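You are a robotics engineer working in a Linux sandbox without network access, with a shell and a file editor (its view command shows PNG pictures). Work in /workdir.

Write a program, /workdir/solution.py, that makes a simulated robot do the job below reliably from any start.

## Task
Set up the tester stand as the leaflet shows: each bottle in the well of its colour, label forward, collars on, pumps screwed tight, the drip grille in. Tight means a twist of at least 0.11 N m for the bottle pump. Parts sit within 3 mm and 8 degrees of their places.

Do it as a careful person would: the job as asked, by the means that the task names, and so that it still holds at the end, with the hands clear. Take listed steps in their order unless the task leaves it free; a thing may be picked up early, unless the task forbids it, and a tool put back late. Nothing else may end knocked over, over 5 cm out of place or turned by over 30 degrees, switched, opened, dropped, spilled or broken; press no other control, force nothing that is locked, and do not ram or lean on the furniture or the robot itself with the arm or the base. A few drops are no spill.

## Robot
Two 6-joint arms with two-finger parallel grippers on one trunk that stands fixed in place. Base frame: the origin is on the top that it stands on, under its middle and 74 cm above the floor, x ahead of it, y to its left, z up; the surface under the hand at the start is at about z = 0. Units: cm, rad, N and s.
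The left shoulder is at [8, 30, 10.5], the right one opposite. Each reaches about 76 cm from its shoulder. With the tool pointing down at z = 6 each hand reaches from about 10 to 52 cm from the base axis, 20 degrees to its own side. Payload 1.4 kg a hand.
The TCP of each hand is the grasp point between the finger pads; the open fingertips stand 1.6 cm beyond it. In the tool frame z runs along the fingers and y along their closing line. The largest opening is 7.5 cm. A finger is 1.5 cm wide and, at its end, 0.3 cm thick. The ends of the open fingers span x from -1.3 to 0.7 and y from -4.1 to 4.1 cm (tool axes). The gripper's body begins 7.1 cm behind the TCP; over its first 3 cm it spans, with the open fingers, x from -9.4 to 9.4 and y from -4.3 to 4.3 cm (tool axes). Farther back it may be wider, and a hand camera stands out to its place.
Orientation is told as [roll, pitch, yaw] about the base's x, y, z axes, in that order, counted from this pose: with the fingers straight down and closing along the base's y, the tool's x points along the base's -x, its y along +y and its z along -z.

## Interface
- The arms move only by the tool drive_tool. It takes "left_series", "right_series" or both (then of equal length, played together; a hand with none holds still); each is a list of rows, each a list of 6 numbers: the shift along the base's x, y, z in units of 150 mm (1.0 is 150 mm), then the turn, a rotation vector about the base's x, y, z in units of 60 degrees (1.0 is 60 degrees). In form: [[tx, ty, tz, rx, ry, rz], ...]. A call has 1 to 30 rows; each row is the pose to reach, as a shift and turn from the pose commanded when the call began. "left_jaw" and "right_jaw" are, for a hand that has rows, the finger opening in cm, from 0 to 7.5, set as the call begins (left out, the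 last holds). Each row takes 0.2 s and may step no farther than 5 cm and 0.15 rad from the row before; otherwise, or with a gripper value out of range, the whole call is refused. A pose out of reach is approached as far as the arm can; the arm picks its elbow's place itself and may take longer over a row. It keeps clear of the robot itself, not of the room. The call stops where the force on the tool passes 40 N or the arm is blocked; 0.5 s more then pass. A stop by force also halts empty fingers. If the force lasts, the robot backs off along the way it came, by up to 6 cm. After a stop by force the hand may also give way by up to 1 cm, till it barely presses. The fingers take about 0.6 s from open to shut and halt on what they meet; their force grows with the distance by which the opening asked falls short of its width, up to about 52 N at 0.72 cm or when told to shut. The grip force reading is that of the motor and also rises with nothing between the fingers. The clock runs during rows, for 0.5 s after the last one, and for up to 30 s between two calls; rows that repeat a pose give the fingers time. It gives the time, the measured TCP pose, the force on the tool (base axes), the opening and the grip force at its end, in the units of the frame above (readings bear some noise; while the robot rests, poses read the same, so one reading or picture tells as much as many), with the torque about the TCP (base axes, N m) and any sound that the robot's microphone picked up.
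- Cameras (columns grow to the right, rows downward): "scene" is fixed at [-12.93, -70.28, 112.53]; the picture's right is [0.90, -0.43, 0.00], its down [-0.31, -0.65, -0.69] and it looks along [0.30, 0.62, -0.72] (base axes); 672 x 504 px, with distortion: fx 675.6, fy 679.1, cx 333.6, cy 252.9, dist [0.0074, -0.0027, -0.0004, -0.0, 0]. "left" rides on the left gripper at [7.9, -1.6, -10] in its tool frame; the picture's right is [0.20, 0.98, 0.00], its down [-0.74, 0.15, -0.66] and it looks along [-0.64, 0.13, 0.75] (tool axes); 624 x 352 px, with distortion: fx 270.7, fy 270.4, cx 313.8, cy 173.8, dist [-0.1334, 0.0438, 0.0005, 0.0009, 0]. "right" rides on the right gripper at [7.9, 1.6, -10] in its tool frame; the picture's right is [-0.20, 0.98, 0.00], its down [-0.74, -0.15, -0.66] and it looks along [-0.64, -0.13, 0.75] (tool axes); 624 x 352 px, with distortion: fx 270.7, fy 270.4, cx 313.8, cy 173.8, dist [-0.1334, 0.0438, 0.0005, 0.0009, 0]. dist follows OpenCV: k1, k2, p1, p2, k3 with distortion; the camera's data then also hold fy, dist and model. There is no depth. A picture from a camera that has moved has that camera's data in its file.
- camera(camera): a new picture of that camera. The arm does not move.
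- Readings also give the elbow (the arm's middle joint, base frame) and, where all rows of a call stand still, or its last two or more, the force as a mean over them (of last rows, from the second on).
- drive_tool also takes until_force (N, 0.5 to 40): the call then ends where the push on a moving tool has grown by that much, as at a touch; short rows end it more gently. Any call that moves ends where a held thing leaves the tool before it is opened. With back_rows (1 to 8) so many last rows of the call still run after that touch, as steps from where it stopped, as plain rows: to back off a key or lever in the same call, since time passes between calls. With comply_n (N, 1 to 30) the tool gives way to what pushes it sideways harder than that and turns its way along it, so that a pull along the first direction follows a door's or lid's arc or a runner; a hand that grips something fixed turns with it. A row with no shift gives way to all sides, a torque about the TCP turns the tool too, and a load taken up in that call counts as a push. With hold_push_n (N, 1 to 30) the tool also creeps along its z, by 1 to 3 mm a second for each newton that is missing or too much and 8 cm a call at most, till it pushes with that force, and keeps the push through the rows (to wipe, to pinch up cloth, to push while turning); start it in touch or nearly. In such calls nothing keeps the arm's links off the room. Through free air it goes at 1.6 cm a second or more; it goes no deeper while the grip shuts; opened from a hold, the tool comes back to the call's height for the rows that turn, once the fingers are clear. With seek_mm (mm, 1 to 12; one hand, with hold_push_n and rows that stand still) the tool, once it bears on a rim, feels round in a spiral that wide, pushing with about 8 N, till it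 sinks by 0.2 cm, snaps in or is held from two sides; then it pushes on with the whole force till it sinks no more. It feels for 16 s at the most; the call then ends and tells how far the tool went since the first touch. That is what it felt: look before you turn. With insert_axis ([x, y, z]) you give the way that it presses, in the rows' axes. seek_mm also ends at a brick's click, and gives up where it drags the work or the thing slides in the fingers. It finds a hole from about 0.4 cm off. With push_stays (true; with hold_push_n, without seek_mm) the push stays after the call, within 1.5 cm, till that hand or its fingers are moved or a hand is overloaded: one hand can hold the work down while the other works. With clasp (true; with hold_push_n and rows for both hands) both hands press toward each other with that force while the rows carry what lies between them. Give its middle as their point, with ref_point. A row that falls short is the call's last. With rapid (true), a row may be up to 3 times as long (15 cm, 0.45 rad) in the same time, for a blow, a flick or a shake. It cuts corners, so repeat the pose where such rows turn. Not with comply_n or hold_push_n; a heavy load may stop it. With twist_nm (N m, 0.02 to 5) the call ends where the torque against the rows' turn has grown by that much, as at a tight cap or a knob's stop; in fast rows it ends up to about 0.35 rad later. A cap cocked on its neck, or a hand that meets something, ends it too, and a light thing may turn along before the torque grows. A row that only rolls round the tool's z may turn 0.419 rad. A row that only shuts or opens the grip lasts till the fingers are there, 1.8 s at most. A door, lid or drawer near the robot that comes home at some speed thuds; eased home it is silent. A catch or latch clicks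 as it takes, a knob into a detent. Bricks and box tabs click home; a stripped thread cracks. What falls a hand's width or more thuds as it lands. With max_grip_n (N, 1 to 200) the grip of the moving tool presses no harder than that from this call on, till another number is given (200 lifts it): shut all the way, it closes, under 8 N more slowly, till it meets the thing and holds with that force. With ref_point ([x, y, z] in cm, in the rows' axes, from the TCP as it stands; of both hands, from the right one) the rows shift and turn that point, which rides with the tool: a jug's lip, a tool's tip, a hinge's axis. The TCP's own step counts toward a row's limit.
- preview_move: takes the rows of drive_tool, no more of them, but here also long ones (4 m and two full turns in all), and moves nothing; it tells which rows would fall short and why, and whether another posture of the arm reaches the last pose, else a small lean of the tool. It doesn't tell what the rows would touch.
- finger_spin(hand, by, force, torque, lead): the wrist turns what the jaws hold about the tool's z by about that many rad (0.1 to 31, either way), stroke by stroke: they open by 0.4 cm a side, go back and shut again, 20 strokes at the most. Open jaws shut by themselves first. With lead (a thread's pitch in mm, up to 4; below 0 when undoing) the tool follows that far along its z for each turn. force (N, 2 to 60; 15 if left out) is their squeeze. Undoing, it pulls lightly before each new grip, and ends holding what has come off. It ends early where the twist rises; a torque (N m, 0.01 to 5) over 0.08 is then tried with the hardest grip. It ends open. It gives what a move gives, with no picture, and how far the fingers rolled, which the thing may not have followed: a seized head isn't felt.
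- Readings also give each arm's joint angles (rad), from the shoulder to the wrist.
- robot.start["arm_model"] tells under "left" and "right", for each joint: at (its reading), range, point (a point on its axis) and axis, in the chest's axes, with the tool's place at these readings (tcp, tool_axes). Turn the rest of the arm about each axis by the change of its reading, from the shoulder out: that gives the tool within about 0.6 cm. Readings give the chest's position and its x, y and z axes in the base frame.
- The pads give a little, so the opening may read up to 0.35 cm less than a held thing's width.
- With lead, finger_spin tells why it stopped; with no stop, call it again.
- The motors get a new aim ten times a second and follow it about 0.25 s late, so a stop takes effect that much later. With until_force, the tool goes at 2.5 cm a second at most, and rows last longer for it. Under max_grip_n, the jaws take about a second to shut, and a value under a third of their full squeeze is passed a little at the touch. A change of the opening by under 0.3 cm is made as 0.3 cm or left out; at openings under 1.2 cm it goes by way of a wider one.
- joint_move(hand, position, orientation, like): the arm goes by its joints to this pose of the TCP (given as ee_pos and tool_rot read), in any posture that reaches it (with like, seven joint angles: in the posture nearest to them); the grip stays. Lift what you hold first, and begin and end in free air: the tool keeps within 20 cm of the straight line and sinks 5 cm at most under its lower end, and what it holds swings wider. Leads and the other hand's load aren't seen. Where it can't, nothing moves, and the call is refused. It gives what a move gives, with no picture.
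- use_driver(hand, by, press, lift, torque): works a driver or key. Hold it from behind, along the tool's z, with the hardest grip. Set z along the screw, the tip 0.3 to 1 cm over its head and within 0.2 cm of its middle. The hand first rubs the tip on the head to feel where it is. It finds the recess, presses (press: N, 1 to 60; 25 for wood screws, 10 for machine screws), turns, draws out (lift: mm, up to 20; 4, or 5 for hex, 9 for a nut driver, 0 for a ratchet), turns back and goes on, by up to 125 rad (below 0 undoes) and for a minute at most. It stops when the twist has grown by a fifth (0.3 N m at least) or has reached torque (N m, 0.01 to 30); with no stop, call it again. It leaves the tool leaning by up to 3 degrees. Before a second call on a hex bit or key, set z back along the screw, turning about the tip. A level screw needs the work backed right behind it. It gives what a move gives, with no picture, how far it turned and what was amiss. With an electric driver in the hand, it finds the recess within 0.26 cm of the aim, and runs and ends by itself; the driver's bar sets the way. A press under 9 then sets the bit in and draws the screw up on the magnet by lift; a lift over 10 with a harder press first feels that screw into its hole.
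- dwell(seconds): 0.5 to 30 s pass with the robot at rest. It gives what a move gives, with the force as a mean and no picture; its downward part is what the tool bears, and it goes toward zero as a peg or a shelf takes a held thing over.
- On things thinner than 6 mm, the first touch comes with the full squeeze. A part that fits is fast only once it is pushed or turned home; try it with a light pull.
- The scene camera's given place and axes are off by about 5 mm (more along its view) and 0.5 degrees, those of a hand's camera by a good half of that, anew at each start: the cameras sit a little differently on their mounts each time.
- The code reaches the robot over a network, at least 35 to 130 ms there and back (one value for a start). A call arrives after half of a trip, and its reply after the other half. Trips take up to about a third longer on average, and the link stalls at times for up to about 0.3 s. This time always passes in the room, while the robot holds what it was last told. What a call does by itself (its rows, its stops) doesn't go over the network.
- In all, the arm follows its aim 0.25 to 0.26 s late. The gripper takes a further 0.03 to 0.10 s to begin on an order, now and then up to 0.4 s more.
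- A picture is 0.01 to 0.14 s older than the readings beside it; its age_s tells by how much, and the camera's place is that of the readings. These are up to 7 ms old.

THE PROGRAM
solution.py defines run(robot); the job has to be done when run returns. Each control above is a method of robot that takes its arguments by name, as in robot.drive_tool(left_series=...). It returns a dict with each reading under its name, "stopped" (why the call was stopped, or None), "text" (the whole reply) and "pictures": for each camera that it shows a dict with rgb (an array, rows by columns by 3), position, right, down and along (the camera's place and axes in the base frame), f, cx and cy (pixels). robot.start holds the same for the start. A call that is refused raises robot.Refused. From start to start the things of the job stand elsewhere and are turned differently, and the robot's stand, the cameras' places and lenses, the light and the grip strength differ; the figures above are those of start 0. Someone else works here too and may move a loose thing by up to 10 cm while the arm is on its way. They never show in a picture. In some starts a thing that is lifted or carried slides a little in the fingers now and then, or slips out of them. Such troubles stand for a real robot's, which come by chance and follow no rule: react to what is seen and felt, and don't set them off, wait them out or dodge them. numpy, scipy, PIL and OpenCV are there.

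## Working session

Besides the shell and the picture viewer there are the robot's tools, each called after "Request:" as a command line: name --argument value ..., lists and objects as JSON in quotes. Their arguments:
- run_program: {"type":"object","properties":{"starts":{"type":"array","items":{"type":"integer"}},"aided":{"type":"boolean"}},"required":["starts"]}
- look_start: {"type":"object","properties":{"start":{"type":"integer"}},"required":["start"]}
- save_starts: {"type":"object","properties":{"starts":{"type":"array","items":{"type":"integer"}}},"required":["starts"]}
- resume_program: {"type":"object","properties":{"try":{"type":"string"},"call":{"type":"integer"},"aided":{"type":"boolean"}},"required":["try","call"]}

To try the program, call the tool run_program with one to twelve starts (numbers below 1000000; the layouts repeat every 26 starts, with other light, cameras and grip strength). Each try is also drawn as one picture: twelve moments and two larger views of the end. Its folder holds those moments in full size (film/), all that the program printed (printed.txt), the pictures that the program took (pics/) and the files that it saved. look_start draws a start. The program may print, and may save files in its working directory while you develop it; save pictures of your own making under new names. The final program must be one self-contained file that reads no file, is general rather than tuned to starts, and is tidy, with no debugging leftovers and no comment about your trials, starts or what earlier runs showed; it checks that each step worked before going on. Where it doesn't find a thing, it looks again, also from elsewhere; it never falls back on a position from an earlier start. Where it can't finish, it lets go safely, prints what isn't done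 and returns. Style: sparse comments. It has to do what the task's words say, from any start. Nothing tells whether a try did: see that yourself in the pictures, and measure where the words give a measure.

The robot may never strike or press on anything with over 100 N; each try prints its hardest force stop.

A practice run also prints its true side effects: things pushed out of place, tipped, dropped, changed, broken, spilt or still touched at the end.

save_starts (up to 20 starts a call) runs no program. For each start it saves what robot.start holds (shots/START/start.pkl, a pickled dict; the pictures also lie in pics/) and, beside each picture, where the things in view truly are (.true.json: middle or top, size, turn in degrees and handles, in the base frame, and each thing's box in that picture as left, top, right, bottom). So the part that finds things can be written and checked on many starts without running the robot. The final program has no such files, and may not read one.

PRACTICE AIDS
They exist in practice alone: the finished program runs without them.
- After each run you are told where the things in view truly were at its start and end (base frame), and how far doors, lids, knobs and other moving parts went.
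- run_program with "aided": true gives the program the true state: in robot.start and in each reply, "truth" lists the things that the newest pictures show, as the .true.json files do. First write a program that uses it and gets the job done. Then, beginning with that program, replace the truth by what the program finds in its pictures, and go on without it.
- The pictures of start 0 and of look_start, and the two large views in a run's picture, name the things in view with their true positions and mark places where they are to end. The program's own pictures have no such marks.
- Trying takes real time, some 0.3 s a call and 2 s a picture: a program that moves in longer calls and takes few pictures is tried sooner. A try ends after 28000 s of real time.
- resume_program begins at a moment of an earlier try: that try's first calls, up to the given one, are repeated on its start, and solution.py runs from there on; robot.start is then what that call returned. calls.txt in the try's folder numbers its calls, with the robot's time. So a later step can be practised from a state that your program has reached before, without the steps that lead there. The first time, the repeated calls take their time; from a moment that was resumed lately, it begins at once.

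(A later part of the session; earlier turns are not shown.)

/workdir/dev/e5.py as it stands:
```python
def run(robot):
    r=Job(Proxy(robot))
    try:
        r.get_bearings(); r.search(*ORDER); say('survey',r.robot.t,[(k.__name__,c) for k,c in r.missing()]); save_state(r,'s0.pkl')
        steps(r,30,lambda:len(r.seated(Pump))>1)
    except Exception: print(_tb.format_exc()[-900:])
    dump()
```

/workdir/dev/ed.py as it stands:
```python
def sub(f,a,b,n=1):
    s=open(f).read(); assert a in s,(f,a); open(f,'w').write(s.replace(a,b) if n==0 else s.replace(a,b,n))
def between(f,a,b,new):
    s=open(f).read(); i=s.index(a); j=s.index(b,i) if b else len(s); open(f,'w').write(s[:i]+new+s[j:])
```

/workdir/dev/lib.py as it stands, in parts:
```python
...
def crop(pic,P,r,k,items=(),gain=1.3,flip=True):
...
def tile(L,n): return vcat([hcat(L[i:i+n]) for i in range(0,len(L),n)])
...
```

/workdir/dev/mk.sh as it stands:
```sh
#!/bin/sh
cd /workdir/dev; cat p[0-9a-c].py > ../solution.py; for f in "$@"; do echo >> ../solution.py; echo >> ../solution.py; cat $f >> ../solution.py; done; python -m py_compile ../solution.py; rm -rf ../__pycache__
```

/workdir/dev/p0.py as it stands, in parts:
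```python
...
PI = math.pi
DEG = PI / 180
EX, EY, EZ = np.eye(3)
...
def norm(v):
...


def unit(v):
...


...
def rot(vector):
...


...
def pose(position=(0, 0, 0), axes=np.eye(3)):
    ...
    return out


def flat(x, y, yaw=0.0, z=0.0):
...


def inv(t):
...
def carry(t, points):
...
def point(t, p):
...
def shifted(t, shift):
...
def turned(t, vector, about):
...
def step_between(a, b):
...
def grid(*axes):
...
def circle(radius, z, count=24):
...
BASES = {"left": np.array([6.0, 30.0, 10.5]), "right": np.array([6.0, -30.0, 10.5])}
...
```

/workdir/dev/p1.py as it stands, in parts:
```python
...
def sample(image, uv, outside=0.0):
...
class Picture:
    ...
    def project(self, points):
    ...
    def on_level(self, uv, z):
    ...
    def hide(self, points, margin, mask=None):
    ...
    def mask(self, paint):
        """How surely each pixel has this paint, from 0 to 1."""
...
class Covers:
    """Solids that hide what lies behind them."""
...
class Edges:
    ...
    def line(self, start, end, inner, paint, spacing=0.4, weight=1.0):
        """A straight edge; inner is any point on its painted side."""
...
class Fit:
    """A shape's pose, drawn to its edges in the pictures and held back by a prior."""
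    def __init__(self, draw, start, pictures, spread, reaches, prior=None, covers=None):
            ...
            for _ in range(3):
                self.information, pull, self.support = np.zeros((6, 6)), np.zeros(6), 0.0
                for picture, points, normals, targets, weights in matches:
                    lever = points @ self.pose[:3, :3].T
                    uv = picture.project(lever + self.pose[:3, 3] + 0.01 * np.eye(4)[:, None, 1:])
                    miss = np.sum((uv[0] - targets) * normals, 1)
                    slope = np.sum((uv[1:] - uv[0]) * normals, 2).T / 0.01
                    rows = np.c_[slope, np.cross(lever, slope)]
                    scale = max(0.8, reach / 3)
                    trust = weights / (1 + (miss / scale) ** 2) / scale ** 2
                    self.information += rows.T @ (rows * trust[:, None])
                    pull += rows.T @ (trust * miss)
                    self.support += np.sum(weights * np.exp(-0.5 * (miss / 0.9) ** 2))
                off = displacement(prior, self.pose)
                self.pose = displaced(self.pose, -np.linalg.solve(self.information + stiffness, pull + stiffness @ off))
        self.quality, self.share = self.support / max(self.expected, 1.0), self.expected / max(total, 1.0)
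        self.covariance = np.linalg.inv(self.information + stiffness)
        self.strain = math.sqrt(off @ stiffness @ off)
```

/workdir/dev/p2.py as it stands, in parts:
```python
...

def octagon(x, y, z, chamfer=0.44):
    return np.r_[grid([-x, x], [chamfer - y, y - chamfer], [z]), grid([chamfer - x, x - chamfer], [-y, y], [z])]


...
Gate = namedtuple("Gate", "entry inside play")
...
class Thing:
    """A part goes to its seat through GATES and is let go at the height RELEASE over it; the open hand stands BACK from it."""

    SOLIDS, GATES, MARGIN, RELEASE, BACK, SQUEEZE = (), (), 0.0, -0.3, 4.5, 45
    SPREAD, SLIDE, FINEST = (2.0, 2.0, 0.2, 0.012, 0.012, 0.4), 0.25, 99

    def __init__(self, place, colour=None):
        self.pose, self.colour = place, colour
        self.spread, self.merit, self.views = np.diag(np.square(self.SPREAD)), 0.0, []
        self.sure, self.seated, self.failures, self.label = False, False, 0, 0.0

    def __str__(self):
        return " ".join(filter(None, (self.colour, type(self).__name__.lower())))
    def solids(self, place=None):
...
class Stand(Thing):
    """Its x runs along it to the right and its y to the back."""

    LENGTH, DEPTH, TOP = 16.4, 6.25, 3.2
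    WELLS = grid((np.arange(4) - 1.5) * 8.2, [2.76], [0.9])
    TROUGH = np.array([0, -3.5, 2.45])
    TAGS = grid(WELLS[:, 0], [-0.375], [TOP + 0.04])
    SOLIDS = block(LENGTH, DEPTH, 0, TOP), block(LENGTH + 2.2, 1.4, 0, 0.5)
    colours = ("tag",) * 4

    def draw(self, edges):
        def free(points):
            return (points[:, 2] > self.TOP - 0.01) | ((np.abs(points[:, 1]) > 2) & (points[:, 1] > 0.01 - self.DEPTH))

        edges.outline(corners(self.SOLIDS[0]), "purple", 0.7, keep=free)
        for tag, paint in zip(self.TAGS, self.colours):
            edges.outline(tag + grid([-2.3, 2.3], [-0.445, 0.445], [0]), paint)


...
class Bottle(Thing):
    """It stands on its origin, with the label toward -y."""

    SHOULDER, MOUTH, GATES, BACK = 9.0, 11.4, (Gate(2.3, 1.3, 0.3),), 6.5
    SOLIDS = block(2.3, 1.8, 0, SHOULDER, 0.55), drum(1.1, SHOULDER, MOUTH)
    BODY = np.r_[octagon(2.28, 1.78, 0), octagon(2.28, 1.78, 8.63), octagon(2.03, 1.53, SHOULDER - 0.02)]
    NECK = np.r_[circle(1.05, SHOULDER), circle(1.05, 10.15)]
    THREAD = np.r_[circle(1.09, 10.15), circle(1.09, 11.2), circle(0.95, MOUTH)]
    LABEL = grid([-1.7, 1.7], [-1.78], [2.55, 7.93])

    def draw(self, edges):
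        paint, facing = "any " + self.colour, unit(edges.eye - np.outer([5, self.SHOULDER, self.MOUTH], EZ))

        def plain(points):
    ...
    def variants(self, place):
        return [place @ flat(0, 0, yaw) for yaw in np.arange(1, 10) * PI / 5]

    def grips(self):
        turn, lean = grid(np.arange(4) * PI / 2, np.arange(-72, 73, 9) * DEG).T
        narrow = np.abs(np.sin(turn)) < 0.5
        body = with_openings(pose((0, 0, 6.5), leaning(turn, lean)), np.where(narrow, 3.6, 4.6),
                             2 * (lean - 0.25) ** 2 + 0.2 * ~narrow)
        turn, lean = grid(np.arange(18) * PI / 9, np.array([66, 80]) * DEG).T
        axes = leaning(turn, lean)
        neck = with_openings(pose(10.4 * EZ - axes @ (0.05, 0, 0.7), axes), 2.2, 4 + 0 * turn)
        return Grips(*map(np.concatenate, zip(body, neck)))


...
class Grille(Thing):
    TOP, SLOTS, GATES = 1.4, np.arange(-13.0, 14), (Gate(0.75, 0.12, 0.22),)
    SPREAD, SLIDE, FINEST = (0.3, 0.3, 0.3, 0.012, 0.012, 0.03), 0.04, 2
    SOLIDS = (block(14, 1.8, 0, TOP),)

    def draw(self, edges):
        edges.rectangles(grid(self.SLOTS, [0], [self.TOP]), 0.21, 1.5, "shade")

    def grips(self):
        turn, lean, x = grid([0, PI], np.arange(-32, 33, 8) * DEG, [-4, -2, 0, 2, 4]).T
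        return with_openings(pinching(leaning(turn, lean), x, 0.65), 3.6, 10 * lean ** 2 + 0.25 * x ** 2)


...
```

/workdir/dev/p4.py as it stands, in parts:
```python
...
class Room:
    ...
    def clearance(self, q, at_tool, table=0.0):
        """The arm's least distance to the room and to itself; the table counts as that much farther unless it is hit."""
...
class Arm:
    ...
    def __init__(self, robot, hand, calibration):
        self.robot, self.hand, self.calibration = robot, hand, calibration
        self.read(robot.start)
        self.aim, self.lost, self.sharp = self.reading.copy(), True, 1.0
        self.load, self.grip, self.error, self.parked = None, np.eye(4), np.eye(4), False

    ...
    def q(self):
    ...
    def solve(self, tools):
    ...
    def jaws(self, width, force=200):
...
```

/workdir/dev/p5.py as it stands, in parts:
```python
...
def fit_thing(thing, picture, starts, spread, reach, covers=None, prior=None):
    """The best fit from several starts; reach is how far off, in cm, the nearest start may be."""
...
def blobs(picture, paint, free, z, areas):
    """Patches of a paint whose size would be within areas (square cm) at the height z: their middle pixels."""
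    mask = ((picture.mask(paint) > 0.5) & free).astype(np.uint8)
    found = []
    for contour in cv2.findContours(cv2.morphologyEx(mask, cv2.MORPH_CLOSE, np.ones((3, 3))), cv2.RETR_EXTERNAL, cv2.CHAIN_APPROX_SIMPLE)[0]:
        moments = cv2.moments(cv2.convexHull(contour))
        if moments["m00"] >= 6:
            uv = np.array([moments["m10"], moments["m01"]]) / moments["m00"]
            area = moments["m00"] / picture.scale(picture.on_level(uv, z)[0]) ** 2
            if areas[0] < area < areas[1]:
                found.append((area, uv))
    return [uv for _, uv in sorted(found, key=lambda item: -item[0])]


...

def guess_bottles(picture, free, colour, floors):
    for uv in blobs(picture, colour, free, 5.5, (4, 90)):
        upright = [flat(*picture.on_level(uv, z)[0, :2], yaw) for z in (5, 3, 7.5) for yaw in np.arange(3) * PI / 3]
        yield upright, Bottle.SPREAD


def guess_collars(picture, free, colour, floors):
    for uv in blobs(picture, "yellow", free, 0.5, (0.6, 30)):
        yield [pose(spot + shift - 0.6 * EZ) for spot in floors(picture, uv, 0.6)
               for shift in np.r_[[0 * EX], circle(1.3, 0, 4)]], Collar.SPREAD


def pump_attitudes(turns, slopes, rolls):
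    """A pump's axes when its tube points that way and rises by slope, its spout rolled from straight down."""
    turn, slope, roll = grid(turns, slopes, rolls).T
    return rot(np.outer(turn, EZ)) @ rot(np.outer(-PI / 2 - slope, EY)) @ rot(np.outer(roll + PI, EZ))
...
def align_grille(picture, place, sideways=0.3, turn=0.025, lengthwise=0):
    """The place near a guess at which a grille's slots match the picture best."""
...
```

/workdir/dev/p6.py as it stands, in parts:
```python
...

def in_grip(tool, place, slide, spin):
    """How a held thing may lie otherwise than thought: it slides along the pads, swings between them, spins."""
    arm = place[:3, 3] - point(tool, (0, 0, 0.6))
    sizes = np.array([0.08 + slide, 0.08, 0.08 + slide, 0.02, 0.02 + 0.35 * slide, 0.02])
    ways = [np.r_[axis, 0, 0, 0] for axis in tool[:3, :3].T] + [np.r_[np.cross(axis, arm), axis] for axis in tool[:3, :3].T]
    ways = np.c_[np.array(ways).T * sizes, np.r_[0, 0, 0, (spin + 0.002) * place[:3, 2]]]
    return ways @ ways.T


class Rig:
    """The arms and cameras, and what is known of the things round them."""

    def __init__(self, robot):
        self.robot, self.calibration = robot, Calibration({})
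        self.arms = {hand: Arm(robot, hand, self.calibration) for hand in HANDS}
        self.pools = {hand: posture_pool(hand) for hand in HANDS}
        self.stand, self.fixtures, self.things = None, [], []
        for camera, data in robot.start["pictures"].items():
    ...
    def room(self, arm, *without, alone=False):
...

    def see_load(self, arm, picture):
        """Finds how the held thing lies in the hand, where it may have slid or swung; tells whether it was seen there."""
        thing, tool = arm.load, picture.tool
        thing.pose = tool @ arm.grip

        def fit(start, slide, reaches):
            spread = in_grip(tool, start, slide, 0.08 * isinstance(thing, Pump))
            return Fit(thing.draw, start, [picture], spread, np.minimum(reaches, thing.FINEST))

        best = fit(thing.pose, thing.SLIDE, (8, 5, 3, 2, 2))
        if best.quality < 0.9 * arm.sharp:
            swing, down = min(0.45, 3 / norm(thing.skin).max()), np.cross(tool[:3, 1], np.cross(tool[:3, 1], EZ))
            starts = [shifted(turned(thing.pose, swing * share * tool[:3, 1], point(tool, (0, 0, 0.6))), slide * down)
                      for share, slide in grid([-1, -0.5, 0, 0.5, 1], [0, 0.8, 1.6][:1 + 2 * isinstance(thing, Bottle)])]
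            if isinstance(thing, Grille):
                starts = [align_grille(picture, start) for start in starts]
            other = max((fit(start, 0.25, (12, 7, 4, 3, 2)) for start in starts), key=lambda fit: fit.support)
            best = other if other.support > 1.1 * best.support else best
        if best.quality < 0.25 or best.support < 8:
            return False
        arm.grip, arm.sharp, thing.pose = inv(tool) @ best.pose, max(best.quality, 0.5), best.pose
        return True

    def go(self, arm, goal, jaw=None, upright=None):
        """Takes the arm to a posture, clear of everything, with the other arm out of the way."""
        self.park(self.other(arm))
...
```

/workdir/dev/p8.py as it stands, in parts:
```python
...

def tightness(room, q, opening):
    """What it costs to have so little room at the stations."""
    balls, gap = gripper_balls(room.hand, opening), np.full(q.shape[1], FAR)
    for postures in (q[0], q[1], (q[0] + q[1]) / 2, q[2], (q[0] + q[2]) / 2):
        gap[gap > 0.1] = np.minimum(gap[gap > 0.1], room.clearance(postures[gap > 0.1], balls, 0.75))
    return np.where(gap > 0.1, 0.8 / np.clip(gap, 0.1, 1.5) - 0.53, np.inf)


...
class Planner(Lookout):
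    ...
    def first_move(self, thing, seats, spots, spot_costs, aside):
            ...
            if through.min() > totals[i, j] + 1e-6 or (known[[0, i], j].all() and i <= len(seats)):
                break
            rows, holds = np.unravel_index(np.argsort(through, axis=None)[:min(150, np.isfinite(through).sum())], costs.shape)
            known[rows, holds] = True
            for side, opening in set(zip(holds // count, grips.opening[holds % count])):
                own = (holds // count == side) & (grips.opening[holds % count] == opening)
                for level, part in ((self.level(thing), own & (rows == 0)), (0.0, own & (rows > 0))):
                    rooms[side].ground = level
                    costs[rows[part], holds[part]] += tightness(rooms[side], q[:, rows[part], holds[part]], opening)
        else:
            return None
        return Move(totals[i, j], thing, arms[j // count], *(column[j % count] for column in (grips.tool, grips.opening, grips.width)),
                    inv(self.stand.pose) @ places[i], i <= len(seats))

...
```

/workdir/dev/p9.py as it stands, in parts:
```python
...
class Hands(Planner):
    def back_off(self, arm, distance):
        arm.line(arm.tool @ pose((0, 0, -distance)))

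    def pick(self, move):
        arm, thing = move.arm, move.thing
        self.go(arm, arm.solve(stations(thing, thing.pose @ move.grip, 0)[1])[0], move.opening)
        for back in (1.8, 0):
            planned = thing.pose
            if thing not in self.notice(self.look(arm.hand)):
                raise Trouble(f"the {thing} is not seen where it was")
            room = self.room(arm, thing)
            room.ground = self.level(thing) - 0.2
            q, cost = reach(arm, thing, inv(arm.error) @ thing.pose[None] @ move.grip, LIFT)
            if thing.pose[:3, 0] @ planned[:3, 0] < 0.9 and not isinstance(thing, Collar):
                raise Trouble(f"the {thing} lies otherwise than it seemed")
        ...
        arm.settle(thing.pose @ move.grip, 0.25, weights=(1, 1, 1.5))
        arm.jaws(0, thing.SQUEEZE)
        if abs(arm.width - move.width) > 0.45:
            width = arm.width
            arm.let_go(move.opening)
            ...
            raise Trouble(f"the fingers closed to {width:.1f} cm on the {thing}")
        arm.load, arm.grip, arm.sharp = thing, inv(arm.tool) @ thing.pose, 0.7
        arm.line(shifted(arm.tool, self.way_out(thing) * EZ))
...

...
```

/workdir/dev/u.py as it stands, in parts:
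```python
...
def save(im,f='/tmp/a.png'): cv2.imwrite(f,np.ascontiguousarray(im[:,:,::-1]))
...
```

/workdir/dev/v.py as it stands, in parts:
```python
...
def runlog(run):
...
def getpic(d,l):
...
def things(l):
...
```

```bash
cd /workdir/dev; python - <<'EOF'
from ed import *
between('p2.py','    BODY = np.r_[octagon','\n    def draw','''    BODY = np.r_[octagon(2.26, 1.75, 0), octagon(2.26, 1.75, 8.63), octagon(2.0, 1.5, SHOULDER - 0.03)]
    NECK = np.r_[circle(1.04, SHOULDER), circle(1.04, 10.2)]
    THREAD = np.r_[circle(1.08, 10.2), circle(1.08, 11.2), circle(0.93, MOUTH)]
    LABEL = grid([-1.7, 1.7], [-1.75], [2.52, 7.92])
''')
sub('p2.py','chamfer=0.44','chamfer=0.46')
sub('p2.py',"SPREAD, SLIDE, FINEST = (2.0, 2.0, 0.2, 0.012, 0.012, 0.4), 0.25, 99","SPREAD, FINEST = (2.0, 2.0, 0.2, 0.012, 0.012, 0.4), 99")
sub('p2.py',"SPREAD, SLIDE, FINEST = (0.3, 0.3, 0.3, 0.012, 0.012, 0.03), 0.04, 2","SPREAD, FINEST = (0.3, 0.3, 0.3, 0.012, 0.012, 0.03), 2")
between('p6.py','def in_grip(','class Rig:','''PADS = np.array([0.05, 0, 0.7])


def has_flats(thing, grip):
    """Whether the pads lie on flat sides of the thing, not on a round part."""
    return isinstance(thing, Grille) or (isinstance(thing, Bottle) and point(inv(grip), PADS)[2] < Bottle.SHOULDER)


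def squeezed(thing, grip):
    """The thing's pose in the tool's frame once the pads have centred it and squared it up."""
    closing = grip[1, :3] * (1, 1, 0)
    closing = closing * (np.abs(closing) == np.abs(closing).max()) if has_flats(thing, grip) else closing
    grip = turned(grip, np.cross(grip[:3, :3] @ unit(closing), EY), PADS)
    return shifted(grip, -grip[1, 3] * EY)


def in_grip(thing, tool, grip, slide):
    """How a held thing may lie otherwise than thought: it slides along the pads, swings between them, spins."""
    place = tool @ grip
    arm = place[:3, 3] - point(tool, PADS)
    sizes = np.array([slide, 0.05, slide, 0.008, 0.25 * slide, 0.008])
    spin = 0 if has_flats(thing, grip) or isinstance(thing, Collar) else 0.03 + 0.2 * slide
    ways = [np.r_[axis, 0, 0, 0] for axis in tool[:3, :3].T] + [np.r_[np.cross(axis, arm), axis] for axis in tool[:3, :3].T]
    ways = np.c_[np.array(ways).T * sizes, np.r_[0, 0, 0, spin * place[:3, 2]]]
    return ways @ ways.T


''')
between('p6.py','    def see_load(','    def go(','''    def see_load(self, arm, picture):
        """Finds how the held thing lies in the hand, where it may have slid or swung; tells whether it was seen there."""
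        thing, tool, covers = arm.load, picture.tool, self.covers(arm.load)

        def fit(grip, slide, reaches):
            return Fit(thing.draw, tool @ grip, [picture], in_grip(thing, tool, grip, slide), np.minimum(reaches, thing.FINEST), covers=covers)

        best, starts = fit(arm.seized, 0.07, (4, 3, 2, 2)), [arm.seized]
        if best.quality < 0.85 * arm.sharp:
            swing, down = min(0.45, 3 / norm(thing.skin).max()), -tool[2, :3] * (1, 0, 1)
            starts = [shifted(turned(arm.seized, swing * share * EY, PADS), slide * down)
                      for share, slide in grid([-1, -0.5, 0, 0.5, 1], [0, 0.7, 1.5][:2 + isinstance(thing, Bottle)])]
            if isinstance(thing, Grille):
                starts = [squeezed(thing, inv(tool) @ align_grille(picture, tool @ start)) for start in starts[::2]]
        other = max((fit(start, 0.35, (12, 7, 4, 3, 2)) for start in starts), key=lambda fit: fit.support)
        moved = other.support > 1.1 * best.support + 2 and other.quality > 0.4
        if moved:
            best, arm.seized = other, squeezed(thing, inv(tool) @ other.pose)
        seen = best.quality > 0.3 and best.support > 8
        if seen:
            arm.grip, arm.sharp = inv(tool) @ best.pose, best.quality if moved else max(best.quality, 0.9 * arm.sharp)
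        thing.pose = tool @ arm.grip
        return seen

''')
sub('p4.py',"self.load, self.grip, self.error, self.parked = None, np.eye(4), np.eye(4), False","self.load, self.grip, self.seized, self.error, self.parked = None, np.eye(4), np.eye(4), np.eye(4), False")
sub('p9.py',"arm.load, arm.grip, arm.sharp = thing, inv(arm.tool) @ thing.pose, 0.7","arm.load, arm.grip, arm.sharp = thing, squeezed(thing, grip), 0.8\n        arm.seized = arm.grip")
sub('p9.py',"        arm.jaws(0, thing.SQUEEZE)\n","        grip = inv(arm.tool) @ thing.pose\n        arm.jaws(0, thing.SQUEEZE)\n")
EOF
cat > b5.py <<'EOF'
from v import *
import sys,types
def rel(T,G):
    d=step_between(G,T); return '(%.2f %.2f %.2f|%.1f %.1f %.1f)'%(*d[:3],*(d[3:]/DEG))
for run in sys.argv[1:]:
    d,L=runlog(run); arm=None
    for l in L['pics']:
        if not l['grip']: arm=None; continue
        p=getpic(d,l); G=list(l['grip'].values())[0]; Ts=things(l)
        if arm is None:
            B=min(Ts[4:],key=lambda t:norm((t.pose-l['tool']@G)[:3,3])); g0=squeezed(B,G); arm=types.SimpleNamespace(load=B,grip=g0,seized=g0,sharp=.8); print(B)
        B.seated=False
        H=min(Ts[4:],key=lambda t:norm((t.pose-l['tool']@G)[:3,3])+99*(str(t)!=str(B)))
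        r=types.SimpleNamespace(covers=lambda *w:Covers([s for t in Ts if t is not H and t.sure for s in t.solids()]))
        s0=arm.seized; ok=Rig.see_load(r,arm,p)
        f=Fit(B.draw,p.tool@arm.grip,[p],in_grip(B,p.tool,arm.grip,.35),np.minimum((4,3,2,2),B.FINEST),covers=r.covers())
        print(' ',l['n'],ok,'M' if s0 is not arm.seized else ' ','q %.2f'%f.quality,rel(arm.grip,g0),'loose',rel(inv(p.tool)@f.pose,g0))
EOF
python b5.py 011_start1 011_start4
```

```text
grille
  45 True   q 0.89 (0.17 -0.02 0.03|0.1 -0.1 0.5) loose (0.18 -0.01 0.05|0.3 -0.2 0.5)
  47 True   q 0.81 (0.17 -0.02 0.03|0.1 -0.1 0.4) loose (0.19 -0.01 0.05|0.2 -0.3 0.5)
  49 True   q 0.79 (0.17 -0.02 0.03|0.1 -0.2 0.4) loose (0.19 -0.01 0.05|0.2 -0.3 0.5)
  51 True   q 0.79 (0.17 -0.02 0.03|0.1 -0.2 0.4) loose (0.19 -0.01 0.05|0.2 -0.3 0.5)
blue bottle
  68 True M q 0.68 (-0.02 -0.10 0.36|0.5 -0.1 0.5) loose (-0.03 -0.10 0.36|0.5 -0.1 0.7)
  70 True   q 0.76 (0.01 -0.15 0.35|0.2 -0.3 0.2) loose (0.00 -0.14 0.35|0.2 -0.3 0.3)
  72 True   q 0.66 (0.00 -0.13 0.35|0.4 -0.3 0.2) loose (0.01 -0.13 0.35|0.3 -0.3 0.3)
  75 True   q 0.69 (0.01 -0.13 0.35|0.3 -0.3 0.1) loose (0.01 -0.13 0.35|0.2 -0.3 0.2)
green bottle
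  89 True   q 0.87 (-0.04 -0.09 0.29|0.3 -0.0 0.3) loose (-0.05 -0.10 0.30|0.4 -0.0 0.4)
  91 True M q 0.74 (0.02 -0.16 0.30|0.1 -0.4 -0.2) loose (0.02 -0.15 0.30|0.1 -0.4 -0.3)
  93 True   q 0.74 (-0.00 -0.15 0.30|0.1 -0.3 -0.0) loose (-0.00 -0.16 0.30|0.1 -0.3 0.0)
  95 True   q 0.71 (-0.02 -0.16 0.31|0.1 -0.2 0.2) loose (-0.03 -0.16 0.31|0.1 -0.1 0.4)
  97 True   q 0.70 (-0.02 -0.16 0.31|0.1 -0.2 0.2) loose (-0.03 -0.16 0.31|0.2 -0.2 0.4)
pink bottle
  137 True   q 0.75 (0.26 0.10 -0.06|0.1 -2.0 -0.0) loose (0.35 0.12 -0.08|0.4 -3.4 0.1)
  139 True   q 0.54 (0.18 0.09 0.02|0.2 -1.2 -0.1) loose (0.24 0.10 0.02|0.4 -2.7 0.0)
  141 True   q 0.51 (-0.05 0.04 -0.05|-0.0 0.1 -0.1) loose (-0.02 0.05 -0.06|-0.1 -0.1 -0.2)
  143 True   q 0.58 (0.03 0.05 -0.06|-0.1 -0.4 -0.2) loose (0.10 0.07 -0.07|0.0 -1.1 -0.2)
orange bottle
  189 True   q 0.62 (-0.36 0.02 0.07|-0.2 1.9 0.2) loose (-0.37 0.02 0.11|-0.2 0.9 0.3)
  191 True M q 0.66 (-3.01 0.04 -1.03|-0.0 19.1 0.0) loose (-3.07 0.02 -1.00|-0.1 19.6 0.0)
  193 True   q 0.51 (-3.31 0.04 -0.92|0.2 20.8 -0.0) loose (-3.71 0.02 -0.78|0.2 23.9 0.0)
  195 True   q 0.62 (-3.26 0.06 -0.94|0.2 20.6 -0.1) loose (-3.41 0.05 -0.90|0.2 22.3 -0.1)
  197 True   q 0.60 (-3.23 0.07 -0.95|0.3 20.4 -0.1) loose (-3.37 0.07 -0.91|0.3 21.9 -0.1)
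  200 True   q 0.59 (-2.96 0.04 -1.05|-0.0 18.9 -0.1) loose (-2.87 0.04 -1.08|-0.1 18.7 -0.1)
  202 True   q 0.64 (-2.96 0.04 -1.04|0.0 18.9 -0.1) loose (-2.86 0.05 -1.08|0.0 18.7 -0.1)
  207 True   q 0.61 (-2.93 0.05 -1.05|0.1 18.9 -0.2) loose (-2.85 0.05 -1.08|0.1 18.7 -0.1)
grille
  55 True   q 0.81 (-0.02 -0.03 0.01|0.0 0.0 0.3) loose (-0.02 -0.03 0.02|0.0 0.1 0.3)
  58 True   q 0.83 (-0.02 -0.03 0.02|-0.0 0.1 0.3) loose (-0.02 -0.03 0.02|-0.0 0.1 0.3)
grille
  74 True   q 0.82 (-0.16 -0.03 0.04|-0.0 -0.3 -0.1) loose (-0.18 -0.02 0.06|0.0 -0.2 -0.1)
  77 True   q 0.91 (-0.16 -0.02 0.04|0.0 -0.3 -0.1) loose (-0.17 -0.02 0.06|0.1 -0.3 -0.1)
grille
  91 True   q 0.91 (-0.02 -0.02 0.03|-0.1 0.1 -0.4) loose (-0.03 -0.02 0.04|-0.1 0.1 -0.4)
grille
  102 True   q 0.88 (-0.00 -0.02 0.02|-0.0 0.1 -0.2) loose (-0.00 -0.02 0.02|0.0 0.1 -0.2)
  104 True   q 0.82 (-0.01 -0.02 0.03|0.0 0.1 -0.1) loose (-0.01 -0.02 0.03|0.0 0.1 -0.1)
  106 True   q 0.79 (-0.02 -0.02 0.04|-0.1 0.1 -0.1) loose (-0.01 -0.02 0.04|-0.1 0.1 -0.1)
  111 True   q 0.79 (-0.02 -0.02 0.05|-0.1 0.1 -0.1) loose (-0.02 -0.02 0.05|-0.1 0.1 -0.1)
  113 True   q 0.79 (-0.01 -0.02 0.04|-0.0 0.1 -0.1) loose (-0.02 -0.02 0.05|-0.0 0.1 -0.1)
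  115 True   q 0.81 (-0.01 -0.02 0.04|-0.0 0.1 -0.2) loose (-0.01 -0.02 0.04|-0.0 0.1 -0.1)
blue bottle
  136 True   q 0.85 (0.07 0.03 0.26|0.7 -0.2 0.0) loose (0.07 0.04 0.26|0.9 -0.2 -0.0)
  138 True   q 0.70 (0.07 0.03 0.17|-0.3 -0.0 -0.1) loose (0.06 -0.01 0.25|0.4 -0.1 0.0)
  140 True   q 0.72 (0.09 0.03 0.16|-0.2 -0.2 -0.3) loose (0.09 -0.01 0.25|0.4 -0.3 -0.1)
orange bottle
  184 True   q 0.67 (-0.06 -0.11 0.09|-0.3 0.3 -1.1) loose (-0.04 -0.12 0.09|-0.2 0.3 -1.9)
  186 True   q 0.63 (-0.06 -0.14 0.09|-0.7 0.2 -0.9) loose (-0.05 -0.13 0.10|-0.5 0.2 -1.6)
  188 True   q 0.64 (-0.06 -0.12 0.09|-0.4 0.3 -0.9) loose (-0.05 -0.12 0.10|-0.4 0.2 -1.5)
  192 True   q 0.65 (-0.06 -0.15 0.09|-0.7 0.3 -0.9) loose (-0.04 -0.13 0.10|-0.5 0.2 -1.6)
  197 True   q 0.70 (-0.05 -0.15 0.09|-0.7 0.2 -0.9) loose (-0.04 -0.15 0.09|-0.5 0.2 -1.5)
green bottle
  243 True   q 0.77 (-0.14 -0.25 -0.07|-0.7 0.5 2.0) loose (-0.20 -0.32 -0.08|-0.9 0.7 2.0)
  245 True   q 0.81 (-0.11 -0.22 -0.07|-0.6 0.4 1.6) loose (-0.15 -0.26 -0.08|-0.5 0.6 1.7)
  247 True   q 0.80 (-0.11 -0.23 -0.07|-0.6 0.5 1.6) loose (-0.16 -0.26 -0.08|-0.6 0.7 1.7)
  250 True   q 0.79 (-0.12 -0.24 -0.07|-0.7 0.5 1.6) loose (-0.16 -0.27 -0.08|-0.6 0.7 1.6)
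  253 True   q 0.81 (-0.10 -0.23 -0.07|-0.6 0.4 1.6) loose (-0.13 -0.25 -0.08|-0.5 0.5 1.6)
  257 True   q 0.81 (-0.11 -0.23 -0.07|-0.6 0.4 1.6) loose (-0.17 -0.29 -0.08|-0.7 0.7 1.7)
  260 True   q 0.84 (-0.13 -0.27 -0.07|-0.8 0.5 1.6) loose (-0.18 -0.31 -0.08|-0.8 0.8 1.7)
  263 True   q 0.80 (-0.13 -0.27 -0.07|-0.8 0.5 1.6) loose (-0.17 -0.30 -0.08|-0.7 0.7 1.6)
pink bottle
  304 True   q 0.61 (-0.11 0.06 0.10|-0.1 0.5 0.3) loose (-0.11 0.05 0.11|-0.6 0.5 0.6)
  306 True   q 0.81 (-0.05 0.17 0.17|-0.1 0.2 -0.3) loose (-0.06 0.17 0.20|-1.1 0.4 -0.6)
pink bottle
  348 True   q 0.73 (-0.15 -0.02 -0.03|0.3 0.4 -0.1) loose (-0.13 -0.01 -0.02|0.2 -0.6 -0.1)
  350 True   q 0.65 (-0.17 0.06 -0.01|0.6 0.3 -0.4) loose (-0.13 0.05 0.07|0.5 -3.5 -0.6)
  352 True   q 0.67 (-0.17 0.04 -0.02|0.6 0.6 -0.5) loose (-0.13 0.03 0.05|0.5 -2.8 -0.9)
  357 True   q 0.64 (-0.18 0.04 -0.00|0.5 0.2 -0.4) loose (-0.14 0.04 0.06|0.4 -2.7 -0.7)
  361 True M q 0.64 (-0.24 0.05 0.06|0.5 -1.6 -0.3) loose (-0.22 0.05 0.06|0.5 -2.1 -0.5)
```

```bash
cd /workdir/dev; python - <<'EOF'
from ed import *
sub('p1.py','''                    scale = max(0.8, reach / 3)
''','''                    grain = np.maximum(0.9, 0.065 * picture.scale(lever + self.pose[:3, 3]))
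                    scale = np.maximum(0.9 * grain, reach / 3)
''')
sub('p1.py','(miss / 0.9) ** 2','(miss / grain) ** 2')
sub('p2.py','[2.76], [0.9])','[2.76], [0.8])')
sub('p2.py','-3.5, 2.45]','-3.5, 2.6]')
sub('p2.py','(Gate(0.75, 0.12, 0.22),)','(Gate(0.6, -0.3, 0.22),)')
sub('p2.py','(Gate(2.3, 1.3, 0.3),)','(Gate(2.4, 0.2, 0.3),)')
sub('p2.py','np.arange(-72, 73, 9) * DEG','np.arange(-90, 91, 9) * DEG')
sub('p2.py','2 * (lean - 0.25) ** 2 + 0.2 * ~narrow)','2 * (lean - 0.35) ** 2 + 0.4 * narrow)')
sub('p2.py','''np.arange(1, 10) * PI / 5]
''','''np.arange(1, 10) * PI / 5]

    def odds(self, place):
        return 1.0 if place[2, 2] > 0.99 else 0.8
''')
between('p5.py','def guess_bottles','def guess_collars','''def guess_bottles(picture, free, colour, floors):
    """Patches of the colour, each as a bottle that stands and as one that lies or leans."""
    turn, slope, level = grid(np.arange(24) * PI / 12, np.array([-15, 0, 15, 35, 55]) * DEG, [0, Stand.TOP]).T
    axes = rot(np.outer(turn, EZ)) @ rot(np.outer(PI / 2 - slope, EX))
    inner = np.r_[grid([-1.6, 1.6], [-1.2, 1.2], [0.4, 2, 5, 8.3]), grid([0], [0], [9.5, 10.2, 11, 11])]
    paint = cv2.morphologyEx(picture.mask("any " + colour), cv2.MORPH_CLOSE, np.ones((5, 5)))
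    for uv in blobs(picture, colour, free, 5.5, (4, 90)):
        yield [flat(*picture.on_level(uv, z)[0, :2], yaw) for z in (5, 3, 7.5) for yaw in np.arange(3) * PI / 3], Bottle.SPREAD
        middles = picture.on_level(np.tile(uv, (len(turn), 1)), 2 + 4 * np.abs(np.sin(slope)) + level)
        places = pose(middles, axes) @ pose(-4.8 * EZ)
        scores = sample(paint, picture.project(carry(places, inner))).mean(1) - 0.15 * np.abs(slope) - 0.02 * level
        yield [places[k] @ flat(0, 0, yaw) for k in np.argsort(-scores)[:7] for yaw in (0, PI / 2)], (2, 2, 1.2, 0.2, 0.2, 0.2)


''')
sub('p5.py','''    """Patches of a paint whose size''','''    """Patches of a paint whose size''')
# leeway for the grip that is held already
sub('p8.py','def tightness(room, q, opening):','def tightness(room, q, opening, leeway):')
sub('p8.py','''        gap[gap > 0.1] = np.minimum(gap[gap > 0.1], room.clearance(postures[gap > 0.1], balls, 0.75))''','''        free = gap > 0.1
        gap[free] = np.minimum(gap[free], room.clearance(postures[free], balls, 0.75) + leeway[free])''')
sub('p8.py','tightness(rooms[side], q[:, rows[part], holds[part]], opening)','tightness(rooms[side], q[:, rows[part], holds[part]], opening,\n                                                                0.35 * np.isfinite(held[holds[part]]))')
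between('p9.py','    def back_off','    def pick','''    def back_off(self, arm, distance):
        """Draws the hand back along its fingers, or as nearly so as the arm can."""
        inward = unit((BASES[arm.hand] - arm.tool[:3, 3]) * (1, 1, 0))
        ways = unit(-arm.tool[:3, 2] + np.array([0 * EZ, 0.5 * EZ, 0.4 * inward, -0.4 * inward, 2 * EZ]))
        tools = shifted(arm.tool, distance * np.r_[ways, 0.6 * ways])
        margins = arm.solve(inv(arm.error) @ tools)[1]
        arm.line(tools[np.minimum(margins, 0.01).argmax()])

''')
EOF
cat > b6.py <<'EOF'
from v import *
import sys,types
out=[]
for run,col,ns in (('011_start1','green',range(103,135)),('011_start1','orange',range(213,240)),('011_start4','blue',range(146,175))):
    d,L=runlog(run)
    for l in L['pics']:
        if l['n'] not in ns: continue
        p=getpic(d,l); Ts=things(l); cov=Covers([s for t in Ts if t.sure and t.colour!=col for s in t.solids()]); R=[]
        free=p.hidden.copy(); p.hide(carry(Ts[0].pose, grid([-15, 15], [-0.9, 0.2], [Stand.TOP])),2,free); t0=time.time()
        for st,sp in guess_bottles(p,free<.5,col,None):
            B=Bottle(st[0],col)
            if norm(B.centre-Ts[0].centre)>30: continue
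            f=fit_thing(B,p,st,sp,1.8,cov); B.pose=f.pose; R.append((f.quality**2*f.share*B.odds(f.pose),B,f))
        if R:
            m,B,f=max(R,key=lambda r:r[0]); print(col,l['n'],'sc %.1f q %.2f sh %.2f'%(p.scale(B.centre),f.quality,f.share),point(B.pose,5.7*EZ).round(1),B.pose[:3,2].round(2),B.pose[:3,1].round(1),'%.1fs'%(time.time()-t0))
            if p.scale(B.centre)>7 and len(out)<18: out.append(cv2.resize(crop(p,B.centre,int(9*p.scale(B.centre)),3,[(B.draw,B.pose)]),(260,260),interpolation=cv2.INTER_AREA))
save(tile(out,6))
EOF
python b6.py
```

```text
green 103 sc 9.9 q 0.59 sh 0.98 [46.5 19.5  2.6] [ 0.84  0.43 -0.32] [-0.4 -0.  -0.9] 0.6s
green 105 sc 9.8 q 0.69 sh 1.00 [46.1 19.5  2.8] [ 0.84  0.4  -0.37] [ 0.4 -0.   0.9] 0.5s
green 107 sc 12.7 q 0.60 sh 1.00 [46.5 19.3  2.7] [ 0.84  0.42 -0.33] [-0.4 -0.  -0.9] 0.5s
green 109 sc 8.3 q 0.68 sh 0.94 [46.  19.7  3.1] [ 0.85  0.39 -0.37] [-0.4 -0.  -0.9] 0.5s
green 121 sc 8.3 q 0.49 sh 0.75 [46.8 23.9  3.7] [-0.2   0.77  0.6 ] [ 0.5 -0.5  0.8] 0.9s
green 127 sc 7.5 q 0.74 sh 0.94 [46.4 19.5  2.5] [ 0.84  0.42 -0.34] [-0.4 -0.  -0.9] 0.6s
orange 213 sc 19.8 q 0.58 sh 0.52 [39.3 20.6  9.5] [ 0.46 -0.39  0.8 ] [ 0.7 -0.3 -0.6] 0.8s
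orange 215 sc 13.0 q 0.72 sh 0.77 [36.7 24.6  5.5] [ 0.02 -0.92  0.39] [ 1.  0. -0.] 0.6s
orange 217 sc 11.0 q 0.72 sh 0.90 [36.8 24.5  5.7] [-0.01 -0.91  0.41] [ 1. -0.  0.] 0.6s
orange 219 sc 10.3 q 0.78 sh 0.86 [36.8 24.5  5.6] [-0.02 -0.89  0.46] [1.  0.  0.1] 0.6s
orange 228 sc 7.1 q 0.88 sh 0.85 [37.3 27.4  4.5] [ 0.11  0.91 -0.4 ] [ 1.  -0.1 -0. ] 0.5s
orange 235 sc 7.3 q 0.81 sh 0.89 [36.8 24.5  5.4] [ 0.   -0.92  0.4 ] [-1. -0. -0.] 0.6s
orange 237 sc 13.7 q 0.69 sh 0.89 [36.9 24.5  5.6] [-0.   -0.92  0.4 ] [1. 0. 0.] 0.6s
blue 146 sc 13.2 q 0.92 sh 0.86 [ 39.2 -15.2   5.7] [ 0.88 -0.02  0.47] [ 0.5 -0.  -0.9] 0.7s
blue 148 sc 11.7 q 0.78 sh 0.62 [ 40.3 -14.6   5.2] [ 0.84 -0.03  0.54] [ 0.5  0.1 -0.8] 0.7s
blue 150 sc 8.1 q 0.93 sh 0.75 [ 39.1 -15.1   5.5] [ 0.87 -0.02  0.49] [ 0.5  0.  -0.9] 0.5s
blue 162 sc 9.6 q 0.89 sh 0.71 [ 39.1 -15.3   5.5] [ 0.9  -0.02  0.44] [ 0.4  0.  -0.9] 0.6s
blue 164 sc 9.7 q 0.90 sh 0.75 [ 39.3 -15.3   5.6] [ 0.88 -0.02  0.48] [ 0.5 -0.  -0.9] 0.8s
blue 166 sc 13.2 q 0.73 sh 0.90 [ 39.3 -15.    5.4] [ 0.87 -0.01  0.49] [ 0.5  0.1 -0.9] 0.8s
```

```bash
cd /workdir/dev; ./mk.sh dv.py e5.py
```

```text
(no output)
```

Request:
run_program --starts '[4,1]' --aided true

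```text
start 4: the program ran to its end; ended at 561 s after 395 calls; force stops 0; side effects: none; picture: runs/012_start4/film.png
truly, at the start (base frame, cm): blue tester bottle middle [41.4, 3.0, 5.7], turned -67.0 degrees; tester collar middle [43.7, -6.6, 0.5], turned -39.0 degrees; orange tester bottle middle [32.9, 16.9, 5.7], turned -69.0 degrees; tester collar middle [24.5, -9.8, 0.5], turned 146.0 degrees; green tester bottle middle [42.1, 14.8, 5.7], turned 31.0 degrees; tester collar middle [16.1, -17.1, 0.5], turned 4.0 degrees; pink tester bottle middle [46.1, -14.1, 5.7], turned 100.0 degrees; tester collar middle [42.9, -66.2, 0.5], turned 141.0 degrees; drip grille middle [15.1, 5.0, 0.7], turned -105.0 degrees; bottle pump middle [18.9, -56.5, 1.5], turned -106.0 degrees; bottle pump middle [20.4, -63.9, 1.5], turned 147.0 degrees; bottle pump middle [18.5, -38.4, 1.5], turned -46.0 degrees; bottle pump middle [20.5, -48.8, 1.5], turned -103.0 degrees; leaflet middle [64.2, -35.6, 13.3], turned -90.0 degrees; sealed cotton pads carton middle [68.0, 27.0, 4.5], turned -89.0 degrees; sealed tint gloves carton middle [68.0, 55.0, 4.5], turned -82.0 degrees
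truly, at the end (base frame, cm): blue tester bottle middle [36.4, -14.6, 6.5], turned -90.0 degrees; tester collar middle [36.7, -31.1, 10.3], turned -55.0 degrees; orange tester bottle middle [36.5, -22.9, 6.5], turned -90.0 degrees; tester collar middle [36.4, -14.6, 10.3], turned -91.0 degrees; green tester bottle middle [36.6, -31.0, 6.5], turned -90.0 degrees; tester collar middle [36.5, -22.9, 10.3], turned 98.0 degrees; pink tester bottle middle [36.5, -39.3, 6.5], turned -88.0 degrees; tester collar middle [36.5, -39.4, 10.3], turned 160.0 degrees; drip grille middle [30.1, -27.0, 3.3], turned -90.0 degrees; bottle pump middle [35.9, -14.1, 9.9], turned -134.0 degrees; bottle pump middle [20.4, -63.9, 1.5], turned 147.0 degrees; bottle pump middle [36.1, -22.2, 9.9], turned -149.0 degrees; bottle pump middle [20.5, -48.8, 1.5], turned -103.0 degrees; leaflet middle [64.2, -35.6, 13.3], turned -90.0 degrees; small mirror middle [45.5, 67.8, 4.7], turned -110.0 degrees; grooved post middle [47.0, 78.0, 5.2], turned -98.0 degrees
open 5.9 FINAL t 403
#276   hover (-0.10 -0.01 0.03|-0.1 -0.0 -0.0) S err (0.08 -0.22 -0.04|-0.0 0.1 0.1)
#277   sink 1.6 True (-0.08 -0.02 1.56|0.2 0.3 -0.0) [-0.3, -0.1, 2.1]
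#278   sink 0.2 True (-0.06 -0.00 0.41|-0.2 0.1 0.0) [0.1, -1.3, 0.9]
#281   CONFIRM collar True q 0.86 [-0.27  0.03  0.25] dz 0.32
#281 PICK collar right cost 7.0 lean -20 open 5.9 FINAL [ 35. -15.  10.] t 416
#289   held w 3.35 q 0.86 (-0.19 0.03 -0.07|-0.0 -0.7 0.2)
#289 PUT collar right cost 0.5 lean -19 open 5.8 FINAL t 427
#298   hover (-0.04 0.01 0.15|-0.1 0.1 0.0) S err (0.06 -0.04 0.06|0.1 -0.0 -0.0)
#299   sink 1.6 True (0.09 -0.04 1.57|0.4 0.0 0.1) [0.6, 0.6, 1.5]
#300   sink 0.2 True (0.10 0.00 0.38|-0.1 0.1 0.4) [1.0, 0.9, 0.8]
#303   CONFIRM collar True q 0.87 [-0.01 -0.03  0.39] dz 0.44
#303 PICK collar right cost 7.0 lean -30 open 5.9 FINAL [ 42. -67.   1.] t 440
#314   held w 3.31 q 0.91 (-0.32 0.01 -0.17|-0.0 -0.8 0.2)
#314 PUT collar right cost 0.7 lean -29 open 5.7 FINAL t 455
#322   hover (-0.09 0.03 -0.14|-0.1 -0.2 -0.0) S err (-0.15 -0.14 -0.04|0.2 -0.2 -0.0)
#323   sink 1.6 True (0.16 -0.01 1.69|0.0 -0.1 0.1) [0.1, -0.4, 0.9]
#324   sink 0.2 True (0.07 -0.10 0.52|-0.1 -0.4 -0.1) [-0.1, 0.0, 0.8]
#327   CONFIRM collar True q 0.93 [-0.06 -0.04  0.29] dz 0.32
#327 PICK pump right cost 3.5 lean 64 open 5.4 FINAL [ 16. -56.   2.] t 469
#337   held w 3.02 q 0.72 (0.01 -0.03 -0.10|0.3 1.1 -1.9)
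#337 PUT pump right cost 0.2 lean 63 open 5.4 FINAL t 490
#340   load False q 0.72 (0.00 0.00 0.00|0.0 0.0 0.0)
#344   hover (0.10 0.12 -0.15|0.2 -0.0 0.0)  err (0.00 -0.00 -0.00|0.0 -0.0 0.0)
#347   sink 4.8 True (-0.04 -0.06 5.02|-0.3 0.2 0.2) [0.8, -0.2, 1.2]
#357   hover (-0.03 0.15 0.05|-0.0 0.3 -0.0)  err (0.05 -0.11 -0.07|0.0 0.0 0.0)
#359   sink -0.2 True (-0.14 -0.00 0.08|-0.5 0.6 -0.1) [-1.7, -0.9, 3.3]
#362   CONFIRM pump True q 0.75 [-0.02  0.02  0.04] dz 0.04
#362 PICK pump right cost 3.8 lean 73 open 5.4 FINAL [ 16. -39.   2.] t 518
#371   held w 2.99 q 0.72 (-0.13 0.05 0.02|-0.5 -0.1 0.2)
#371 PUT pump right cost 0.3 lean 73 open 5.4 FINAL t 534
#373   load False q 0.72 (0.00 0.00 0.00|0.0 0.0 0.0)
#375   hover (-0.02 0.27 0.05|0.2 -0.0 -0.0)  err (-0.00 0.00 -0.00|-0.0 -0.0 -0.0)
#378   sink 4.8 True (-0.03 -0.12 4.69|0.0 -0.1 0.2) [-0.4, -0.5, 0.7]
#390   hover (-0.01 0.07 0.00|0.1 -0.0 -0.0)  err (0.00 -0.06 -0.06|-0.0 -0.0 0.0)
#392   sink -0.2 True (0.10 -0.05 0.14|-0.5 0.1 0.3) [-0.4, -0.9, 2.6]
#395   CONFIRM pump True q 0.88 [-0.17 -0.13  0.04] dz 0.09

start 1: the program ran to its end; ended at 817 s after 536 calls; force stops 0; side effects: none; picture: runs/012_start1/film.png
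truly, at the start (base frame, cm): blue tester bottle middle [28.5, 55.7, 5.7], turned -55.0 degrees; tester collar middle [17.5, 29.9, 0.5], turned 56.0 degrees; orange tester bottle middle [15.4, 58.4, 5.7], turned 70.0 degrees; tester collar middle [38.6, 2.5, 0.5], turned -13.0 degrees; green tester bottle middle [43.6, 53.3, 5.7], turned -60.0 degrees; tester collar middle [44.3, 0.3, 0.5], turned 14.0 degrees; pink tester bottle middle [39.3, 61.8, 5.7], turned 78.0 degrees; tester collar middle [17.7, 20.2, 0.5], turned -47.0 degrees; drip grille middle [33.7, 45.9, 0.7], turned -5.0 degrees; bottle pump middle [47.1, 17.9, 1.5], turned -29.0 degrees; bottle pump middle [44.8, 2.0, 1.5], turned 76.0 degrees; bottle pump middle [16.8, 15.4, 1.5], turned 92.0 degrees; bottle pump middle [18.1, -4.2, 1.5], turned 177.0 degrees; leaflet middle [65.4, 13.1, 13.3], turned -90.0 degrees
truly, at the end (base frame, cm): blue tester bottle middle [36.4, 35.3, 6.5], turned -90.0 degrees; tester collar middle [36.5, 35.3, 10.3], turned -94.0 degrees; orange tester bottle middle [36.5, 27.1, 6.5], turned -91.0 degrees; tester collar middle [36.4, 18.9, 10.3], turned 91.0 degrees; green tester bottle middle [36.5, 18.9, 6.5], turned -90.0 degrees; tester collar middle [36.6, 27.1, 10.3], turned 33.0 degrees; pink tester bottle middle [36.5, 10.6, 6.5], turned -90.0 degrees; tester collar middle [36.6, 10.6, 10.3], turned -17.0 degrees; drip grille middle [30.2, 23.0, 3.3], turned -90.0 degrees; bottle pump middle [47.1, 17.9, 1.5], turned -29.0 degrees; bottle pump middle [50.5, 2.1, 5.7], turned 24.0 degrees; bottle pump middle [36.7, 11.4, 9.9], turned 166.0 degrees; bottle pump middle [36.4, 19.6, 9.9], turned -178.0 degrees; leaflet middle [65.4, 13.1, 13.3], turned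 -90.0 degrees
-0.0 0.0 -0.0)
#361   sink 4.8 False (-0.00 -0.37 6.34|-3.1 0.7 0.7) [-1.5, 0.7, 5.1]
#363   load True q 0.46 (-0.40 0.54 0.11|12.7 8.6 -1.1)
#368   hover (0.18 0.02 -0.08|0.6 -0.1 0.0)  err (-0.00 0.00 0.00|-0.0 0.0 -0.0)
#369   sink 4.8 False (0.07 -0.04 7.82|-0.9 0.3 0.5) [0.1, 0.6, 2.3]
#373   hover (0.05 0.09 0.01|0.2 -0.1 -0.0)  err (-0.00 0.00 0.00|0.0 0.0 0.0)
#376   sink 4.8 True (0.04 0.07 4.71|0.1 -0.0 -0.1) [0.5, 0.5, 1.4]
#383   hover (-0.02 0.04 -0.06|0.3 0.4 0.0)  err (0.15 -0.11 -0.07|-0.0 0.0 0.0)
#384   sink -0.2 True (0.10 0.06 0.16|-0.9 0.4 0.7) [0.5, 0.2, 1.3]
#387   CONFIRM pump True q 0.91 [-0.34  0.05 -0.2 ] dz 0.29
#387 PICK pump right cost 4.1 lean 82 open 5.4 FINAL [19. -3.  2.] t 668
#397   held w 2.99 q 0.79 (-0.04 -0.04 -0.01|-1.3 -1.0 0.1)
#397 PUT pump right cost 0.3 lean 83 open 5.4 FINAL t 689
#401   hover (0.20 -0.03 -0.27|-0.0 -0.2 0.0)  err (0.00 -0.00 -0.00|-0.0 -0.0 0.0)
#402   sink 4.8 False (0.20 -0.21 7.92|-0.6 -1.5 -0.3) [-1.0, 0.5, 2.4]
#406   hover (-0.04 -0.15 -0.19|1.1 -0.0 0.0)  err (0.00 0.00 -0.00|-0.0 -0.0 -0.0)
#409   sink 4.8 True (-0.14 -0.06 4.11|0.3 0.9 -0.3) [0.1, 0.3, 0.1]
#417   hover (-0.00 0.13 -0.16|-0.2 -0.2 0.0)  err (0.16 0.14 -0.48|0.0 -0.0 -0.0)
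#418   sink -0.2 False (0.27 0.09 0.65|-0.5 -1.6 0.1) [-1.9, -1.7, 3.4]
#428   hover (0.02 0.08 -0.15|-0.1 -0.2 -0.0)  err (0.33 0.17 -0.67|0.0 -0.0 -0.0)
#429   sink -0.2 False (0.23 0.13 0.51|-0.2 -0.9 0.5) [-2.8, -1.3, 3.0]
#441   hover (0.09 0.06 -0.26|-0.0 -0.2 0.0)  err (0.16 0.20 -0.69|0.0 -0.0 -0.0)
#442   sink -0.2 False (0.13 0.08 0.74|-0.4 -0.5 0.2) [-4.4, -2.0, 2.7]
#463   hover (0.08 -0.09 0.23|0.0 -0.3 -0.1)  err (0.11 -0.17 -0.06|0.0 -0.0 -0.0)
#465   sink -0.2 False (0.01 -0.16 0.51|-0.3 -1.0 -0.2) [0.0, 0.5, 2.3]
#477   hover (-0.01 0.10 -0.14|-0.1 -0.2 -0.0)  err (0.16 -0.29 -0.06|0.0 -0.0 -0.0)
#478   sink -0.2 False (0.11 -0.14 0.60|-0.4 -1.4 -0.0) [-1.2, -1.6, 2.0]
#492   hover (0.06 0.09 -0.31|0.0 0.3 0.0)  err (0.11 0.08 -0.32|0.0 -0.0 -0.0)
#493   sink -0.2 False (0.29 0.03 0.59|-0.2 -0.5 0.2) [-1.2, 0.0, 2.3]
#513   hover (0.04 0.10 -0.05|0.0 -0.0 0.0)  err (0.41 0.01 -0.76|0.0 -0.0 0.0)
#514   sink -0.2 False (0.22 0.10 1.05|-0.9 -1.7 -0.3) [-7.6, -4.2, 4.7]
#516   load True q 0.91 (-0.00 -0.07 0.16|3.0 0.7 1.5)
#532   hover (-0.05 -0.04 -0.03|0.1 0.1 0.0)  err (-0.06 -0.28 0.20|0.0 -0.0 0.0)
#533   sink -0.2 True (-0.09 -0.15 0.11|-0.1 -0.2 -0.3) [0.1, -0.5, 1.9]
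#536   CONFIRM pump True q 0.91 [-0.27 -0.05 -0.14] dz 0.21
```

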